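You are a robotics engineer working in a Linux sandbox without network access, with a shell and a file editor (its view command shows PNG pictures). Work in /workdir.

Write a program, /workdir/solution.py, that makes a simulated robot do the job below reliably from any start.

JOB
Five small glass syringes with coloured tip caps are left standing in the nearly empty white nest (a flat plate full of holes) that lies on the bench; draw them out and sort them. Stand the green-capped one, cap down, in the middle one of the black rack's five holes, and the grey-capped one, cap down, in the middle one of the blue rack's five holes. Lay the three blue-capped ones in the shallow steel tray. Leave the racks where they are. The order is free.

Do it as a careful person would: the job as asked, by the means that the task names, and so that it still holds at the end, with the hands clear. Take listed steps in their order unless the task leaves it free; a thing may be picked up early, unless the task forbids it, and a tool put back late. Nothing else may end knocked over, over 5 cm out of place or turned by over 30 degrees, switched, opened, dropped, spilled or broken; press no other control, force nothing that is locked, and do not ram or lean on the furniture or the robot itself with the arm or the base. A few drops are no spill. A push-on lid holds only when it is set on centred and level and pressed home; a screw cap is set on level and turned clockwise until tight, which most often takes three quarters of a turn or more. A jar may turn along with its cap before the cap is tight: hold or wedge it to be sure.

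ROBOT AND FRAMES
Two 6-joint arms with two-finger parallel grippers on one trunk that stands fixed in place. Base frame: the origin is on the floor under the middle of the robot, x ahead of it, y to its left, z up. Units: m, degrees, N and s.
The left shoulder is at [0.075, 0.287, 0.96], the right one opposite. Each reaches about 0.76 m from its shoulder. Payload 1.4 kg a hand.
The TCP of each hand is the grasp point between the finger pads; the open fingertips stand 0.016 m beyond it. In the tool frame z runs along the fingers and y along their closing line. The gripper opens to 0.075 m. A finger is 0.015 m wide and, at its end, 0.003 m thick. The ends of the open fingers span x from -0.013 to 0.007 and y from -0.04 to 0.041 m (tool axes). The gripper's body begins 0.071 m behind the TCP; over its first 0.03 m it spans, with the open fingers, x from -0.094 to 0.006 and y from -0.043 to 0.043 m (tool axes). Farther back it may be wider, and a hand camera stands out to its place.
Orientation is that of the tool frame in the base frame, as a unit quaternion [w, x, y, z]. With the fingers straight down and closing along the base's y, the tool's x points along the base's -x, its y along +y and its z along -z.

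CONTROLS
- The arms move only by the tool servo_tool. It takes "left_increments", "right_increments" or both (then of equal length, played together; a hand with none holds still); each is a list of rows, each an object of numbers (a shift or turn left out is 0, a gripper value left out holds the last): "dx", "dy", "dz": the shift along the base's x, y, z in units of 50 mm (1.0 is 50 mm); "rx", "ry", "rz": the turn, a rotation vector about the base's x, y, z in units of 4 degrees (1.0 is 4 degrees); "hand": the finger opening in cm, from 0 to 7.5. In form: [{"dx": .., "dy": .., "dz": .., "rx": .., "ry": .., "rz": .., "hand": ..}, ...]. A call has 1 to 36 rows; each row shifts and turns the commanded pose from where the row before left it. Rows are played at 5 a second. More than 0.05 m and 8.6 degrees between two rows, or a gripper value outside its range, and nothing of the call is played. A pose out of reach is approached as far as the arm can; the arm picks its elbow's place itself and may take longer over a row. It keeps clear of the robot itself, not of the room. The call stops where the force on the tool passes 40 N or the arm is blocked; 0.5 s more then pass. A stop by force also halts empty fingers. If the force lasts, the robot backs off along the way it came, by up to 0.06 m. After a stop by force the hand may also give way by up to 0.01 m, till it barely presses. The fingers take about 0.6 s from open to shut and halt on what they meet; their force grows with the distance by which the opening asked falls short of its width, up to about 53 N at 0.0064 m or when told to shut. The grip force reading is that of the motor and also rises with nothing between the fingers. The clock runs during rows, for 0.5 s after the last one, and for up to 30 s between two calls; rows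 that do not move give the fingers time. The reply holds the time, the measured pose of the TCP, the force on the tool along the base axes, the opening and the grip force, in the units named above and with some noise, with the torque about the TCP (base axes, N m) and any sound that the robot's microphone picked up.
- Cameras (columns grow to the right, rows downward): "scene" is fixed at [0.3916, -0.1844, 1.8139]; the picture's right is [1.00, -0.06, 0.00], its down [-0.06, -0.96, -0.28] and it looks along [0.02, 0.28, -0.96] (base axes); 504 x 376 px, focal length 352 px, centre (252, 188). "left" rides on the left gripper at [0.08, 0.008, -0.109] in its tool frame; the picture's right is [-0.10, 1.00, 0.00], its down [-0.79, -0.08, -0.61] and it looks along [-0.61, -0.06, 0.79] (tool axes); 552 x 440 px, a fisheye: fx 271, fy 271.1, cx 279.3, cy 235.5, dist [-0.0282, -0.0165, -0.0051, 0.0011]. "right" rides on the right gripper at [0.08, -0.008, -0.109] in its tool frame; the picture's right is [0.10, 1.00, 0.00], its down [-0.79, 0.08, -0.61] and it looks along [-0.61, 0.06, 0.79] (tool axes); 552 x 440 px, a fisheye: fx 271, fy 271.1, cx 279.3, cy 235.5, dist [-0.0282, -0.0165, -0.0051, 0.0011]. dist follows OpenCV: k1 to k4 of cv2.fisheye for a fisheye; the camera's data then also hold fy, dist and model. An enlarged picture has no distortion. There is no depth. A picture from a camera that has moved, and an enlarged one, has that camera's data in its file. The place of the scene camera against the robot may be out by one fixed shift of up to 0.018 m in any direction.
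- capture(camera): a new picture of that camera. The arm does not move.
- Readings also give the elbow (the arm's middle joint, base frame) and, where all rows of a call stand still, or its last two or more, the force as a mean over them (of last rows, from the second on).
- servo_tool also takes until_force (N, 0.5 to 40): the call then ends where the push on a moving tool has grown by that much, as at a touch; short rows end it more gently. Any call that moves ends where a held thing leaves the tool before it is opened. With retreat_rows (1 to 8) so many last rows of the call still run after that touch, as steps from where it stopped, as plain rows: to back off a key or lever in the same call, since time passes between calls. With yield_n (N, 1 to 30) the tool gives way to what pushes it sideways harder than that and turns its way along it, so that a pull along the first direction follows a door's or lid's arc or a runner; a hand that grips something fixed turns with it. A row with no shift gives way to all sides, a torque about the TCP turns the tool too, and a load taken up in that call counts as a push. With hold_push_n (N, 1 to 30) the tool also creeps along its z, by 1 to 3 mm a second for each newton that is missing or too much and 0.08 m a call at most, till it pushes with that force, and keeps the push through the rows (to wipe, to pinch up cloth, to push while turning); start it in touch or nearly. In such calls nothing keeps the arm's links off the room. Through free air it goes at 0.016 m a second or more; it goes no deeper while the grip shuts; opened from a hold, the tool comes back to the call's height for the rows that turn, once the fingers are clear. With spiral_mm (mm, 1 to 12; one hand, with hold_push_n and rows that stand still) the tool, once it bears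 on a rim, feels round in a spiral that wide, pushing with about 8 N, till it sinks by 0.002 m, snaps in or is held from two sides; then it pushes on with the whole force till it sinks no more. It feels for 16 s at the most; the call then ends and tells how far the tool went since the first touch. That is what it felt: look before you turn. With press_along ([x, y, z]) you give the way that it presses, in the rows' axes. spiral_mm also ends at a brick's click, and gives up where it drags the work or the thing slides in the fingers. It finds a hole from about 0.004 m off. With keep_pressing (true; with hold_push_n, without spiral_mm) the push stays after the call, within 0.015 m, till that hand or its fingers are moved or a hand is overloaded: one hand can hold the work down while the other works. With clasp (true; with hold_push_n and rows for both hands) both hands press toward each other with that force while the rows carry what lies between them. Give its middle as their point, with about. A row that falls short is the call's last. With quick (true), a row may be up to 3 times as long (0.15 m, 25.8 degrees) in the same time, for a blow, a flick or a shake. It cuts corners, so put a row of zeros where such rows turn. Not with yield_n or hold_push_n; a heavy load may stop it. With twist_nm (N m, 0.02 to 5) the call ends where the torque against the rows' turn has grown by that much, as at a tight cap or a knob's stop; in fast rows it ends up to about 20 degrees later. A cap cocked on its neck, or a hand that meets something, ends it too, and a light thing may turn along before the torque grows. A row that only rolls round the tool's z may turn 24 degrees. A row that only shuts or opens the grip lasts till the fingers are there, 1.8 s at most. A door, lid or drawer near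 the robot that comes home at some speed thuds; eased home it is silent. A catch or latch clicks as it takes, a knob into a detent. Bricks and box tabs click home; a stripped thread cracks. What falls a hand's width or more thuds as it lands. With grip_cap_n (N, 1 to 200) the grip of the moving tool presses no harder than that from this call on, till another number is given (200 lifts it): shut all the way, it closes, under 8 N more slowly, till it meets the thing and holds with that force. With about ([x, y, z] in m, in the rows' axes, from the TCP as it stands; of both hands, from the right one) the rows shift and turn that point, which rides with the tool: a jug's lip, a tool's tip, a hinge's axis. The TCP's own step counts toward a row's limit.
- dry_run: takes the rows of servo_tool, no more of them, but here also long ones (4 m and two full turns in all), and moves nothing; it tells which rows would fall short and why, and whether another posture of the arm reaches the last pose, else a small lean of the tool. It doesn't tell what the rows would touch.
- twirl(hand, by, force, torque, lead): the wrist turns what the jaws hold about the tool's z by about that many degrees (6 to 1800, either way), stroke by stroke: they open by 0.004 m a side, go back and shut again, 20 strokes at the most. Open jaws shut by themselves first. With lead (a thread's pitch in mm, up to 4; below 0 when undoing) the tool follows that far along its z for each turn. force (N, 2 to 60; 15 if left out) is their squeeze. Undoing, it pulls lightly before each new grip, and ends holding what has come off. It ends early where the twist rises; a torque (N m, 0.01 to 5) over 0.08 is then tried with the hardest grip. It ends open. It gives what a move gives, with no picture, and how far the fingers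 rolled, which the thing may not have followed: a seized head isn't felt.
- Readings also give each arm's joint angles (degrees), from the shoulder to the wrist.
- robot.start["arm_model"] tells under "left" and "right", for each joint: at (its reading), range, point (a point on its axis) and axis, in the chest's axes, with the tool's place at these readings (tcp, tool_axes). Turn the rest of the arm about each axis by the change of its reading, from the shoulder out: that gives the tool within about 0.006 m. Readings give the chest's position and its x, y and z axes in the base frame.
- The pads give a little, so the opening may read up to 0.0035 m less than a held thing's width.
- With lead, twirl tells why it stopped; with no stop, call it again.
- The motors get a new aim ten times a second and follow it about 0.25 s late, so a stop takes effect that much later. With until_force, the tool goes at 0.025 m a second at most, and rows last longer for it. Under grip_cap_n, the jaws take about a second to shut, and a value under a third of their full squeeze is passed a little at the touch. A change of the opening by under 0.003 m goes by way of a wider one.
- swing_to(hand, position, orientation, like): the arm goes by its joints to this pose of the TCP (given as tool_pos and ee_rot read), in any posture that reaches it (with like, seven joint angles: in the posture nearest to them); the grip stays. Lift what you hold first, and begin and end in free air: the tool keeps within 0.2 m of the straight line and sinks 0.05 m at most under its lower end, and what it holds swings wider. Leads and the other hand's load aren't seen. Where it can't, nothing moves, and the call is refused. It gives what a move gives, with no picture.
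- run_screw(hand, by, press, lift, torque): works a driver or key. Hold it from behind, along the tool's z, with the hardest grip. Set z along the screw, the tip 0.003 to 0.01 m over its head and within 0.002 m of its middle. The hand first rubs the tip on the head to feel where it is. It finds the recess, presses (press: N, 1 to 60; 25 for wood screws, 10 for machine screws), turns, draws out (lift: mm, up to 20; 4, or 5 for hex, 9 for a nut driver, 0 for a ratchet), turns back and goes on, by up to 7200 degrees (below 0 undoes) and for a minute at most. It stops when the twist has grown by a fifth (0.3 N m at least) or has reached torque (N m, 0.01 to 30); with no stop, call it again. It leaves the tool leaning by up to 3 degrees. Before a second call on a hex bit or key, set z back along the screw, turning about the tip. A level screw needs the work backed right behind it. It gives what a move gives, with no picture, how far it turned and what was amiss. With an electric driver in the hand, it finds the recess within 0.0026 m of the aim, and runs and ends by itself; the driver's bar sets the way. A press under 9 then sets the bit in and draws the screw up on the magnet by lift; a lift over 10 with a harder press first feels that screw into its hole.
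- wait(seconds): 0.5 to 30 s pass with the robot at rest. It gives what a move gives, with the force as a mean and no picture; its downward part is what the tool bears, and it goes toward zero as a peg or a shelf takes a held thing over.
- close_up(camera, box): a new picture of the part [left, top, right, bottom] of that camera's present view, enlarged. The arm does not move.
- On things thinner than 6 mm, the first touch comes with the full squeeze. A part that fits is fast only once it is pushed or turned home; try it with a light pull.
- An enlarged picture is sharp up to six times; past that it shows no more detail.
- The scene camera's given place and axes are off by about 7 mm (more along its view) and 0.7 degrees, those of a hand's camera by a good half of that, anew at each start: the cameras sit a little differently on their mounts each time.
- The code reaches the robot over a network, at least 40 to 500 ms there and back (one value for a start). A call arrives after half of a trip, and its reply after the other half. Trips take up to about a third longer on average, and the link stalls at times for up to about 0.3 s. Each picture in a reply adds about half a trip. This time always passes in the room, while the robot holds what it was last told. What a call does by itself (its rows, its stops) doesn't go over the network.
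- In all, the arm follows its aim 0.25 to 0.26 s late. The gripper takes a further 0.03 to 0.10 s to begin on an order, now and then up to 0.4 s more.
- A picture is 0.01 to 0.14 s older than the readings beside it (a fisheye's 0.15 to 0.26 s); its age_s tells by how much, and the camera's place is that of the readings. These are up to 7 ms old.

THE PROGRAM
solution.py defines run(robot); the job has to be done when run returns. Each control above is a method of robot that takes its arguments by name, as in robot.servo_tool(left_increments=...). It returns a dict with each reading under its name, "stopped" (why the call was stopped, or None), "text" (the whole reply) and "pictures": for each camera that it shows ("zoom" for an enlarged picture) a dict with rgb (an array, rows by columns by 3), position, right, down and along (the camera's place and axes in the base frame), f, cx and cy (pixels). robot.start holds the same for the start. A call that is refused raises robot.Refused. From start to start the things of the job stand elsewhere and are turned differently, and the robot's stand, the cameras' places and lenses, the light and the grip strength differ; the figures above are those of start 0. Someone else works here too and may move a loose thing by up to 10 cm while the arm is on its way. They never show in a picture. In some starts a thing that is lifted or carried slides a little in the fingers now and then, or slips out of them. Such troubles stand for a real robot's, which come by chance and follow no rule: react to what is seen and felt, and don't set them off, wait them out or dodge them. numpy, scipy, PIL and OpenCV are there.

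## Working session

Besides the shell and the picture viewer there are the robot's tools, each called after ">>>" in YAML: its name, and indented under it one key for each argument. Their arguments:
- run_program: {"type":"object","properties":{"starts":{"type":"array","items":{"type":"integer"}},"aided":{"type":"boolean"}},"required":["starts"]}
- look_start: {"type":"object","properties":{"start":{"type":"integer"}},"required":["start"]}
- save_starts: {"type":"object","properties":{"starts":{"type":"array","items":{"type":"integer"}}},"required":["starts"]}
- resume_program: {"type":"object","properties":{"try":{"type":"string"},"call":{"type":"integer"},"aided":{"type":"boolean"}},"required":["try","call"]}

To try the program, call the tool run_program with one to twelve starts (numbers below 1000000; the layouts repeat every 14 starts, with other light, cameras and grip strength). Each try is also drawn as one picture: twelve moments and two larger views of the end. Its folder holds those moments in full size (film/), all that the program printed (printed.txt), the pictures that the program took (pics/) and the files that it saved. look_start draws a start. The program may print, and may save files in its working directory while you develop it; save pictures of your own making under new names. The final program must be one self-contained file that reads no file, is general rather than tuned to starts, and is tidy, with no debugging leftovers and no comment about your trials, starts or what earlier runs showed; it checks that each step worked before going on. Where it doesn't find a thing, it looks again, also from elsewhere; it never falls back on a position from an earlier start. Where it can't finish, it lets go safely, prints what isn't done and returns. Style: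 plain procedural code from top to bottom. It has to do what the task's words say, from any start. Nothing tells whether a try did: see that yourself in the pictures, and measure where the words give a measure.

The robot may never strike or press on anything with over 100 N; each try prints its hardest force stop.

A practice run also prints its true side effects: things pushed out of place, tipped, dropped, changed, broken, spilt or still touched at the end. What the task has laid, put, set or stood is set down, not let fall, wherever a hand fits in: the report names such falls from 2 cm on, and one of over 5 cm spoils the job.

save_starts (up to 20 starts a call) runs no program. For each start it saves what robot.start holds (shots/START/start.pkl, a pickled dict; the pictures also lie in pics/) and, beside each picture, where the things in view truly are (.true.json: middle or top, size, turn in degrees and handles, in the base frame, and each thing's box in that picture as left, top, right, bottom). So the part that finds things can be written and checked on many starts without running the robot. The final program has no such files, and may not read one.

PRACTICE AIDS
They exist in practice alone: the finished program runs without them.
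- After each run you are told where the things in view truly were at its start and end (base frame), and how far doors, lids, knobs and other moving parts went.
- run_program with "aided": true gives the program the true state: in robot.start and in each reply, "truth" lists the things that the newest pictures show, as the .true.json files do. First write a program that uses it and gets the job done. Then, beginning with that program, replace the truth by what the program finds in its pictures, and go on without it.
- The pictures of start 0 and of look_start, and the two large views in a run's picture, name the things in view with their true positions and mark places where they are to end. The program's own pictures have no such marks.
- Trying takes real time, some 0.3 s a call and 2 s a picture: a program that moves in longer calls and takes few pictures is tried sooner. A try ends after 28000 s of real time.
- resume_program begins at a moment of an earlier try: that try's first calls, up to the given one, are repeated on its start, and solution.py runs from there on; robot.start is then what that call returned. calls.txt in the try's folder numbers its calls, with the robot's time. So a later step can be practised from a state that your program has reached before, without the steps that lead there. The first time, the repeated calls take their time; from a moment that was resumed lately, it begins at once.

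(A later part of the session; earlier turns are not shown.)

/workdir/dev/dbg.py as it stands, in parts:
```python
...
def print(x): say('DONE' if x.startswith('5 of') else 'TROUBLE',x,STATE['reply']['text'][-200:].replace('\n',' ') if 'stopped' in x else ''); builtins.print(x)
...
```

>>> run_program:
  starts: [357,910008,4209,63010,95,350012,17513]

```text
start 357: the program ran to its end; ended at 329 s after 196 calls; force stops 0; side effects: none; picture: runs/028_start357/film.png
truly, at the start (base frame, m): green capped syringe middle [0.525, -0.128, 0.832], turned -90.0 degrees; black sample rack hole 3 top [0.463, -0.318, 0.805], turned -125.0 degrees; grey capped syringe middle [0.575, -0.111, 0.832], turned -90.0 degrees; blue sample rack hole 3 top [0.578, -0.288, 0.805], turned 104.0 degrees; blue capped syringe middle [0.525, -0.024, 0.832], turned -90.0 degrees; steel tray middle [0.541, 0.199, 0.809], turned 23.0 degrees; blue capped syringe middle [0.555, -0.007, 0.832], turned -90.0 degrees; blue capped syringe middle [0.585, -0.024, 0.832], turned -90.0 degrees; black sample rack middle [0.463, -0.318, 0.817], turned -125.0 degrees; empty syringe nest middle [0.55, -0.05, 0.808], turned -90.0 degrees; blue sample rack middle [0.578, -0.288, 0.817], turned 104.0 degrees
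truly, at the end (base frame, m): green capped syringe middle [0.462, -0.318, 0.837], turned -114.0 degrees; black sample rack hole 3 top [0.463, -0.318, 0.805], turned -125.0 degrees; grey capped syringe middle [0.578, -0.288, 0.837], turned -109.0 degrees; blue sample rack hole 3 top [0.578, -0.288, 0.805], turned 104.0 degrees; blue capped syringe middle [0.53, 0.202, 0.81], turned -101.0 degrees; steel tray middle [0.541, 0.199, 0.809], turned 23.0 degrees; blue capped syringe middle [0.5, 0.18, 0.81], turned -104.0 degrees; blue capped syringe middle [0.559, 0.224, 0.81], turned -98.0 degrees; black sample rack middle [0.463, -0.318, 0.817], turned -125.0 degrees; batch record pad middle [0.46, 0.65, 0.804], turned -87.0 degrees; pre-inked stamp middle [0.585, 0.62, 0.833], turned -84.0 degrees; blue sample rack middle [0.578, -0.288, 0.817], turned 104.0 degrees; red emergency stop button middle [0.557, -0.745, 0.907], slid to 0.0 (shut 0.0, open 0.007)
truly, parts that move: row lifter switch turns from -45 (shut) to 45 (open) degrees: 45 at the start, 45 to 45 on the way, 45 at the end; red emergency stop button slides from 0 (shut) to 7 (open) mm: 0 at the start, 0 to 0 on the way, 0 at the end; nest stops switch turns from -45 (shut) to 45 (open) degrees: -45 at the start, -45 to -45 on the way, -45 at the end; green start button slides from 0 (shut) to 4 (open) mm: -0 at the start, -0 to -0 on the way, -0 at the end
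5 of 5 syringes are sorted.

start 910008: the program ran to its end; ended at 311 s after 204 calls; force stops 0; side effects: none; picture: runs/028_start910008/film.png
truly, at the start (base frame, m): green capped syringe middle [0.425, -0.128, 0.832], turned -90.0 degrees; black sample rack hole 3 top [0.367, -0.361, 0.805], turned 178.0 degrees; grey capped syringe middle [0.475, -0.111, 0.832], turned -90.0 degrees; blue sample rack hole 3 top [0.397, -0.26, 0.805], turned 144.0 degrees; blue capped syringe middle [0.425, -0.024, 0.832], turned -90.0 degrees; steel tray middle [0.421, 0.153, 0.809], turned -159.0 degrees; blue capped syringe middle [0.455, -0.007, 0.832], turned -90.0 degrees; blue capped syringe middle [0.485, -0.024, 0.832], turned -90.0 degrees; blue sample rack middle [0.397, -0.26, 0.817], turned 144.0 degrees; black sample rack middle [0.367, -0.361, 0.817], turned 178.0 degrees; empty syringe nest middle [0.45, -0.05, 0.808], turned -90.0 degrees; batch record pad middle [0.36, 0.65, 0.804], turned -87.0 degrees; green start button middle [0.58, 0.568, 0.86], slid to -0.0 (shut 0.0, open 0.004); pre-inked stamp middle [0.485, 0.62, 0.833], turned -84.0 degrees; green pot lid middle [0.625, -0.38, 0.879], turned -90.0 degrees; quality sample pot middle [0.625, -0.38, 0.841], turned -90.0 degrees
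truly, at the end (base frame, m): green capped syringe middle [0.367, -0.36, 0.837], turned -128.0 degrees; black sample rack hole 3 top [0.367, -0.361, 0.805], turned 178.0 degrees; grey capped syringe middle [0.396, -0.26, 0.837], turned -109.0 degrees; blue sample rack hole 3 top [0.397, -0.26, 0.805], turned 144.0 degrees; blue capped syringe middle [0.403, 0.158, 0.81], turned -111.0 degrees; steel tray middle [0.421, 0.153, 0.809], turned -159.0 degrees; blue capped syringe middle [0.441, 0.173, 0.81], turned -105.0 degrees; blue capped syringe middle [0.384, 0.136, 0.81], turned -114.0 degrees; black sample rack middle [0.367, -0.361, 0.817], turned 178.0 degrees; blue sample rack middle [0.397, -0.26, 0.817], turned 144.0 degrees; row lifter switch middle [0.362, -0.745, 0.888], turned to 45.0 degrees (shut -45.0, open 45.0); red emergency stop button middle [0.457, -0.745, 0.907], slid to 0.0 (shut 0.0, open 0.007); nest stops switch middle [0.362, -0.835, 0.888], turned to -45.0 degrees (shut -45.0, open 45.0); green pot lid middle [0.625, -0.38, 0.879], turned -90.0 degrees; quality sample pot middle [0.625, -0.38, 0.841], turned -90.0 degrees; red pot lid middle [0.65, -0.5, 0.879], turned -90.0 degrees
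truly, parts that move: green start button slides from 0 (shut) to 4 (open) mm: -0 at the start, -0 to -0 on the way, -0 at the end; check scale tare button slides from 0 (shut) to 2 (open) mm: -0 at the start, -0 to -0 on the way, -0 at the end; row lifter switch turns from -45 (shut) to 45 (open) degrees: 45 at the start, 45 to 45 on the way, 45 at the end; red emergency stop button slides from 0 (shut) to 7 (open) mm: 0 at the start, 0 to 0 on the way, 0 at the end; nest stops switch turns from -45 (shut) to 45 (open) degrees: -45 at the start, -45 to -45 on the way, -45 at the end
5 of 5 syringes are sorted.

start 4209: the program ran to its end; ended at 271 s after 177 calls; force stops 0; side effects: none; picture: runs/028_start4209/film.png
truly, at the start (base frame, m): green capped syringe middle [0.425, -0.128, 0.832], turned -90.0 degrees; black sample rack hole 3 top [0.425, -0.385, 0.805], turned 156.0 degrees; grey capped syringe middle [0.475, -0.111, 0.832], turned -90.0 degrees; blue sample rack hole 3 top [0.5, -0.24, 0.805], turned 121.0 degrees; blue capped syringe middle [0.425, -0.024, 0.832], turned -90.0 degrees; steel tray middle [0.495, 0.185, 0.809], turned 151.0 degrees; blue capped syringe middle [0.455, -0.007, 0.832], turned -90.0 degrees; blue capped syringe middle [0.485, -0.024, 0.832], turned -90.0 degrees; empty syringe nest middle [0.45, -0.05, 0.808], turned -90.0 degrees; blue sample rack middle [0.5, -0.24, 0.817], turned 121.0 degrees; black sample rack middle [0.425, -0.385, 0.817], turned 156.0 degrees; green start button middle [0.58, 0.568, 0.86], slid to -0.0 (shut 0.0, open 0.004); batch record pad middle [0.36, 0.65, 0.804], turned -87.0 degrees; pre-inked stamp middle [0.485, 0.62, 0.833], turned -84.0 degrees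; green pot lid middle [0.625, -0.38, 0.879], turned -90.0 degrees; quality sample pot middle [0.625, -0.38, 0.841], turned -90.0 degrees
truly, at the end (base frame, m): green capped syringe middle [0.424, -0.385, 0.837], turned -127.0 degrees; black sample rack hole 3 top [0.425, -0.385, 0.805], turned 156.0 degrees; grey capped syringe middle [0.5, -0.24, 0.837], turned -106.0 degrees; blue sample rack hole 3 top [0.5, -0.24, 0.805], turned 121.0 degrees; blue capped syringe middle [0.481, 0.182, 0.81], turned -106.0 degrees; steel tray middle [0.495, 0.185, 0.809], turned 151.0 degrees; blue capped syringe middle [0.489, 0.207, 0.81], turned -99.0 degrees; blue capped syringe middle [0.504, 0.147, 0.81], turned -109.0 degrees; black sample rack middle [0.425, -0.385, 0.817], turned 156.0 degrees; batch record pad middle [0.36, 0.65, 0.804], turned -87.0 degrees; pre-inked stamp middle [0.485, 0.62, 0.833], turned -84.0 degrees; red emergency stop button middle [0.457, -0.745, 0.907], slid to 0.0 (shut 0.0, open 0.007); blue sample rack middle [0.5, -0.24, 0.817], turned 121.0 degrees; green pot lid middle [0.625, -0.38, 0.879], turned -90.0 degrees; top left drawer middle [0.443, 0.687, 0.668], slid to 0.0 (shut 0.0, open 0.36)
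truly, parts that move: green start button slides from 0 (shut) to 4 (open) mm: -0 at the start, -0 to -0 on the way, -0 at the end; check scale tare button slides from 0 (shut) to 2 (open) mm: -0 at the start, -0 to -0 on the way, -0 at the end; row lifter switch turns from -45 (shut) to 45 (open) degrees: 45 at the start, 45 to 45 on the way, 45 at the end; red emergency stop button slides from 0 (shut) to 7 (open) mm: 0 at the start, 0 to 0 on the way, 0 at the end; leak tester lid turns from 0 (shut) to 105 (open) degrees: -0 at the start, -0 to -0 on the way, -0 at the end; top left drawer slides from 0 (shut) to 360 (open) mm: 0 at the start, 0 to 0 on the way, 0 at the end
5 of 5 syringes are sorted.

start 63010: the program ran to its end; ended at 325 s after 258 calls; force stops 0; side effects: none; picture: runs/028_start63010/film.png
truly, at the start (base frame, m): green capped syringe middle [0.575, -0.078, 0.832], turned -90.0 degrees; black sample rack hole 3 top [0.472, -0.291, 0.805], turned 144.0 degrees; grey capped syringe middle [0.625, -0.061, 0.832], turned -90.0 degrees; blue sample rack hole 3 top [0.658, -0.231, 0.805], turned -106.0 degrees; blue capped syringe middle [0.575, 0.026, 0.832], turned -90.0 degrees; steel tray middle [0.518, 0.271, 0.809], turned 82.0 degrees; blue capped syringe middle [0.605, 0.043, 0.832], turned -90.0 degrees; blue capped syringe middle [0.635, 0.026, 0.832], turned -90.0 degrees; black sample rack middle [0.472, -0.291, 0.817], turned 144.0 degrees; empty syringe nest middle [0.6, 0.0, 0.808], turned -90.0 degrees; blue sample rack middle [0.658, -0.231, 0.817], turned -106.0 degrees
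truly, at the end (base frame, m): green capped syringe middle [0.472, -0.291, 0.837], turned -111.0 degrees; black sample rack hole 3 top [0.472, -0.291, 0.805], turned 144.0 degrees; grey capped syringe middle [0.658, -0.231, 0.837], turned -106.0 degrees; blue sample rack hole 3 top [0.658, -0.231, 0.805], turned -106.0 degrees; blue capped syringe middle [0.51, 0.262, 0.81], turned -95.0 degrees; steel tray middle [0.518, 0.271, 0.809], turned 82.0 degrees; blue capped syringe middle [0.505, 0.235, 0.81], turned -97.0 degrees; blue capped syringe middle [0.504, 0.21, 0.81], turned -102.0 degrees; black sample rack middle [0.472, -0.291, 0.817], turned 144.0 degrees; batch record pad middle [0.51, 0.7, 0.804], turned -87.0 degrees
truly, parts that move: row lifter switch turns from -45 (shut) to 45 (open) degrees: 45 at the start, 45 to 45 on the way, 45 at the end; nest stops switch turns from -45 (shut) to 45 (open) degrees: -45 at the start, -45 to -45 on the way, -45 at the end; front conveyor belt slides from -1 (shut) to 1 (open) mm: 0 at the start, 0 to 0 on the way, 0 at the end; green start button slides from 0 (shut) to 4 (open) mm: -0 at the start, -0 to -0 on the way, -0 at the end; left cupboard door turns from 0 (shut) to 100 (open) degrees: 0 at the start, 0 to 0 on the way, 0 at the end
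5 of 5 syringes are sorted.

start 95: the program ran to its end; ended at 395 s after 224 calls; force stops 0; side effects: none; picture: runs/028_start95/film.png
truly, at the start (base frame, m): green capped syringe middle [0.525, -0.028, 0.832], turned -90.0 degrees; black sample rack hole 3 top [0.431, -0.186, 0.805], turned -86.0 degrees; grey capped syringe middle [0.575, -0.011, 0.832], turned -90.0 degrees; blue sample rack hole 3 top [0.631, -0.143, 0.805], turned -22.0 degrees; blue capped syringe middle [0.525, 0.076, 0.832], turned -90.0 degrees; steel tray middle [0.512, 0.26, 0.809], turned -89.0 degrees; blue capped syringe middle [0.555, 0.093, 0.832], turned -90.0 degrees; blue capped syringe middle [0.585, 0.076, 0.832], turned -90.0 degrees; black sample rack middle [0.431, -0.186, 0.817], turned -86.0 degrees; empty syringe nest middle [0.55, 0.05, 0.808], turned -90.0 degrees; blue sample rack middle [0.631, -0.143, 0.817], turned -22.0 degrees
truly, at the end (base frame, m): green capped syringe middle [0.43, -0.186, 0.837], turned -103.0 degrees; black sample rack hole 3 top [0.431, -0.186, 0.805], turned -86.0 degrees; grey capped syringe middle [0.632, -0.142, 0.837], turned -104.0 degrees; blue sample rack hole 3 top [0.631, -0.143, 0.805], turned -22.0 degrees; blue capped syringe middle [0.504, 0.266, 0.81], turned -85.0 degrees; steel tray middle [0.512, 0.26, 0.809], turned -89.0 degrees; blue capped syringe middle [0.509, 0.243, 0.81], turned -97.0 degrees; blue capped syringe middle [0.505, 0.209, 0.81], turned -104.0 degrees; row lifter switch middle [0.462, -0.645, 0.888], turned to 45.0 degrees (shut -45.0, open 45.0); nest stops switch middle [0.462, -0.735, 0.888], turned to -45.0 degrees (shut -45.0, open 45.0); black sample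 rack middle [0.431, -0.186, 0.817], turned -86.0 degrees
truly, parts that move: row lifter switch turns from -45 (shut) to 45 (open) degrees: 45 at the start, 45 to 45 on the way, 45 at the end; nest stops switch turns from -45 (shut) to 45 (open) degrees: -45 at the start, -45 to -45 on the way, -45 at the end; red emergency stop button slides from 0 (shut) to 7 (open) mm: 0 at the start, 0 to 0 on the way, 0 at the end; blue reset button slides from 0 (shut) to 4 (open) mm: -0 at the start, -0 to -0 on the way, -0 at the end; right cupboard door turns from 0 (shut) to 100 (open) degrees: 0 at the start, 0 to 0 on the way, 0 at the end; front belt switch turns from -50 (shut) to 50 (open) degrees: 0 at the start, 0 to 0 on the way, 0 at the end
5 of 5 syringes are sorted.

start 350012: the program ran to its end; ended at 289 s after 211 calls; force stops 0; side effects: none; picture: runs/028_start350012/film.png
truly, at the start (base frame, m): green capped syringe middle [0.475, -0.128, 0.832], turned -90.0 degrees; black sample rack hole 3 top [0.411, -0.403, 0.805], turned 47.0 degrees; grey capped syringe middle [0.525, -0.111, 0.832], turned -90.0 degrees; blue sample rack hole 3 top [0.564, -0.252, 0.805], turned -135.0 degrees; blue capped syringe middle [0.475, -0.024, 0.832], turned -90.0 degrees; steel tray middle [0.536, 0.268, 0.809], turned -103.0 degrees; blue capped syringe middle [0.505, -0.007, 0.832], turned -90.0 degrees; blue capped syringe middle [0.535, -0.024, 0.832], turned -90.0 degrees; black sample rack middle [0.411, -0.403, 0.817], turned 47.0 degrees; empty syringe nest middle [0.5, -0.05, 0.808], turned -90.0 degrees; blue sample rack middle [0.564, -0.252, 0.817], turned -135.0 degrees
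truly, at the end (base frame, m): green capped syringe middle [0.412, -0.403, 0.837], turned -129.0 degrees; black sample rack hole 3 top [0.411, -0.403, 0.805], turned 47.0 degrees; grey capped syringe middle [0.564, -0.252, 0.837], turned -107.0 degrees; blue sample rack hole 3 top [0.564, -0.252, 0.805], turned -135.0 degrees; blue capped syringe middle [0.513, 0.217, 0.81], turned -98.0 degrees; steel tray middle [0.536, 0.268, 0.809], turned -103.0 degrees; blue capped syringe middle [0.531, 0.277, 0.81], turned -92.0 degrees; blue capped syringe middle [0.54, 0.303, 0.81], turned -86.0 degrees; black sample rack middle [0.411, -0.403, 0.817], turned 47.0 degrees; batch record pad middle [0.41, 0.65, 0.804], turned -87.0 degrees; pre-inked stamp middle [0.535, 0.62, 0.833], turned -84.0 degrees; blue sample rack middle [0.564, -0.252, 0.817], turned -135.0 degrees
truly, parts that move: green start button slides from 0 (shut) to 4 (open) mm: -0 at the start, -0 to -0 on the way, -0 at the end; row lifter switch turns from -45 (shut) to 45 (open) degrees: 45 at the start, 45 to 45 on the way, 45 at the end; red emergency stop button slides from 0 (shut) to 7 (open) mm: 0 at the start, 0 to 0 on the way, 0 at the end; nest stops switch turns from -45 (shut) to 45 (open) degrees: -45 at the start, -45 to -45 on the way, -45 at the end; leak tester lid turns from 0 (shut) to 105 (open) degrees: -0 at the start, -0 to -0 on the way, -0 at the end
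5 of 5 syringes are sorted.

start 17513: the program ran to its end; ended at 308 s after 201 calls; force stops 0; side effects: none; picture: runs/028_start17513/film.png
truly, at the start (base frame, m): green capped syringe middle [0.475, -0.078, 0.832], turned -90.0 degrees; black sample rack hole 3 top [0.418, -0.34, 0.805], turned -174.0 degrees; grey capped syringe middle [0.525, -0.061, 0.832], turned -90.0 degrees; blue sample rack hole 3 top [0.45, -0.182, 0.805], turned -19.0 degrees; blue capped syringe middle [0.475, 0.026, 0.832], turned -90.0 degrees; steel tray middle [0.471, 0.282, 0.809], turned 41.0 degrees; blue capped syringe middle [0.505, 0.043, 0.832], turned -90.0 degrees; blue capped syringe middle [0.535, 0.026, 0.832], turned -90.0 degrees; blue sample rack middle [0.45, -0.182, 0.817], turned -19.0 degrees; black sample rack middle [0.418, -0.34, 0.817], turned -174.0 degrees; empty syringe nest middle [0.5, 0.0, 0.808], turned -90.0 degrees; green pot lid middle [0.675, -0.33, 0.879], turned -90.0 degrees
truly, at the end (base frame, m): green capped syringe middle [0.417, -0.341, 0.837], turned -125.0 degrees; black sample rack hole 3 top [0.418, -0.34, 0.805], turned -174.0 degrees; grey capped syringe middle [0.45, -0.183, 0.837], turned -101.0 degrees; blue sample rack hole 3 top [0.45, -0.182, 0.805], turned -19.0 degrees; blue capped syringe middle [0.459, 0.279, 0.81], turned -90.0 degrees; steel tray middle [0.471, 0.282, 0.809], turned 41.0 degrees; blue capped syringe middle [0.481, 0.307, 0.81], turned -88.0 degrees; blue capped syringe middle [0.429, 0.252, 0.81], turned -96.0 degrees; black sample rack middle [0.418, -0.34, 0.817], turned -174.0 degrees; batch record pad middle [0.41, 0.7, 0.804], turned -87.0 degrees; blue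 sample rack middle [0.45, -0.182, 0.817], turned -19.0 degrees; pre-inked stamp middle [0.535, 0.67, 0.833], turned -84.0 degrees
truly, parts that move: row lifter switch turns from -45 (shut) to 45 (open) degrees: 45 at the start, 45 to 45 on the way, 45 at the end; red emergency stop button slides from 0 (shut) to 7 (open) mm: 0 at the start, 0 to 0 on the way, 0 at the end; nest stops switch turns from -45 (shut) to 45 (open) degrees: -45 at the start, -45 to -45 on the way, -45 at the end; blue reset button slides from 0 (shut) to 4 (open) mm: -0 at the start, -0 to -0 on the way, -0 at the end; green start button slides from 0 (shut) to 4 (open) mm: -0 at the start, -0 to -0 on the way, -0 at the end; left cupboard door turns from 0 (shut) to 100 (open) degrees: 0 at the start, 0 to 0 on the way, 0 at the end; leak tester lid turns from 0 (shut) to 105 (open) degrees: -0 at the start, -0 to -0 on the way, -0 at the end
check: the syringe is not seen in the black rack
5 of 5 syringes are sorted.
```

```bash
cd /workdir; cmp solution.py runs/028_start17513/solution.py && cmp solution.py runs/027_start140/solution.py && echo same; python dev/replay.py 028_start17513 13 >/dev/null 2>&1; python - <<'E'
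import glob,cv2,json,numpy as np,os
d='/workdir/runs/028_start17513'
calls=[l.split()[3] for l in open(d+'/calls.txt')]
files=[f for f in sorted(glob.glob(d+'/pics/*.png')) if not os.path.basename(f).startswith('000')]
it=iter(files); pic=[None if c=='servo_tool' else next(it) for c in calls]
ks=[k for k in range(25,90) if calls[k-2:k+1]==['capture','close_up','close_up']][:2]
print(ks)
ims=[cv2.imread(pic[k])[::-1,::-1] for k in ks]
cv2.imwrite('/workdir/pics/a.png',np.hstack([cv2.resize(i,(int(i.shape[1]*380/i.shape[0]),380)) for i in ims]))
E
```

```text
same
[52, 56]
```

View /workdir/pics/a.png

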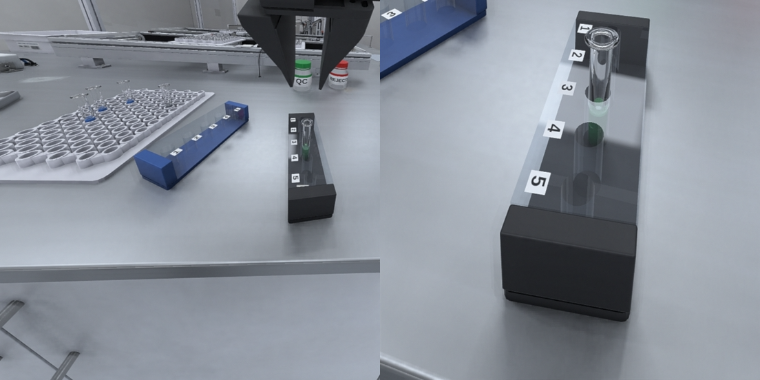

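View /workdir/runs/028_start17513/film.png

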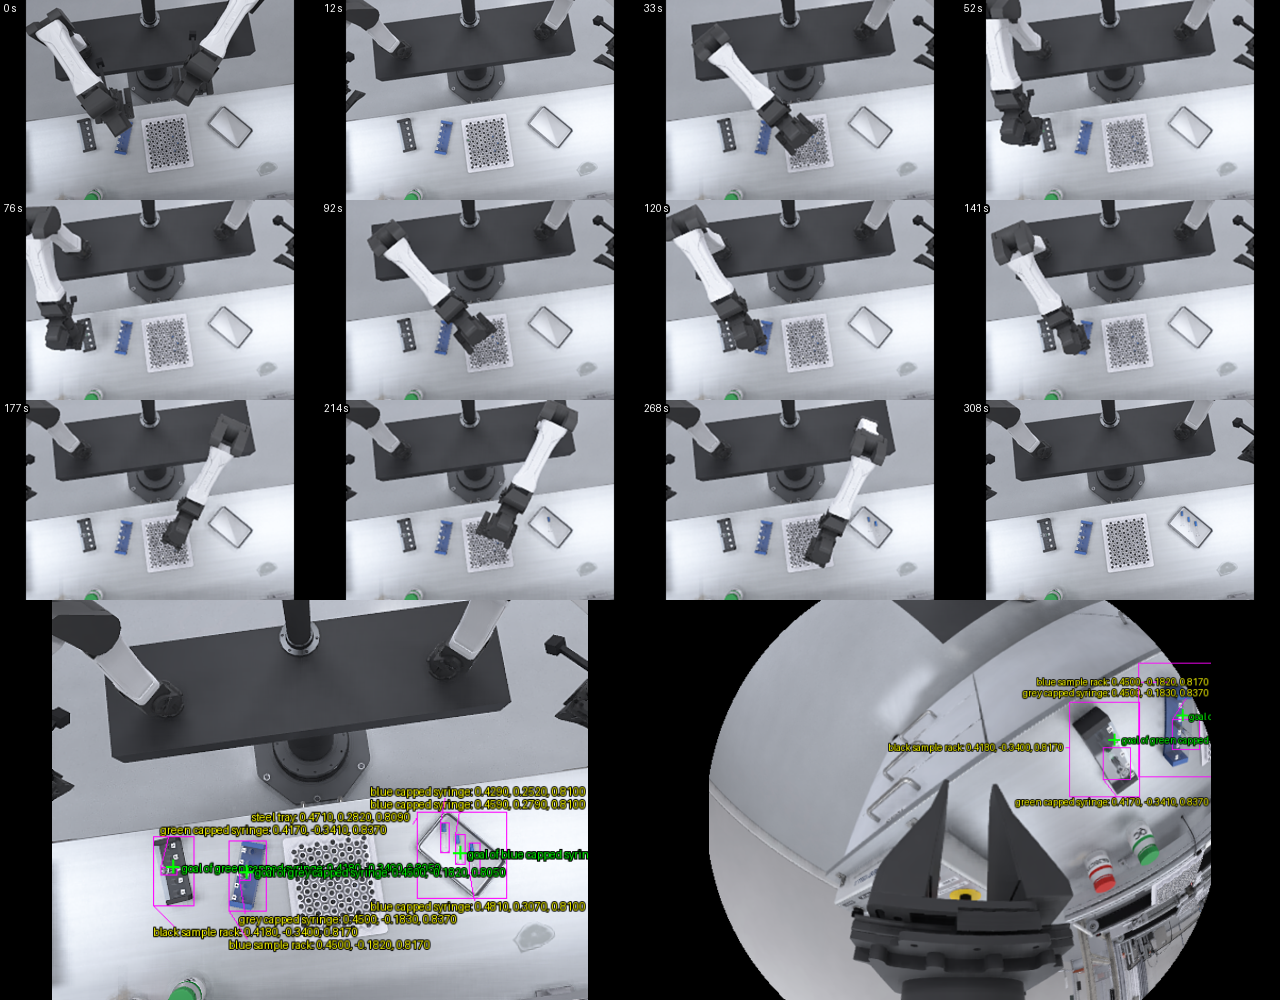

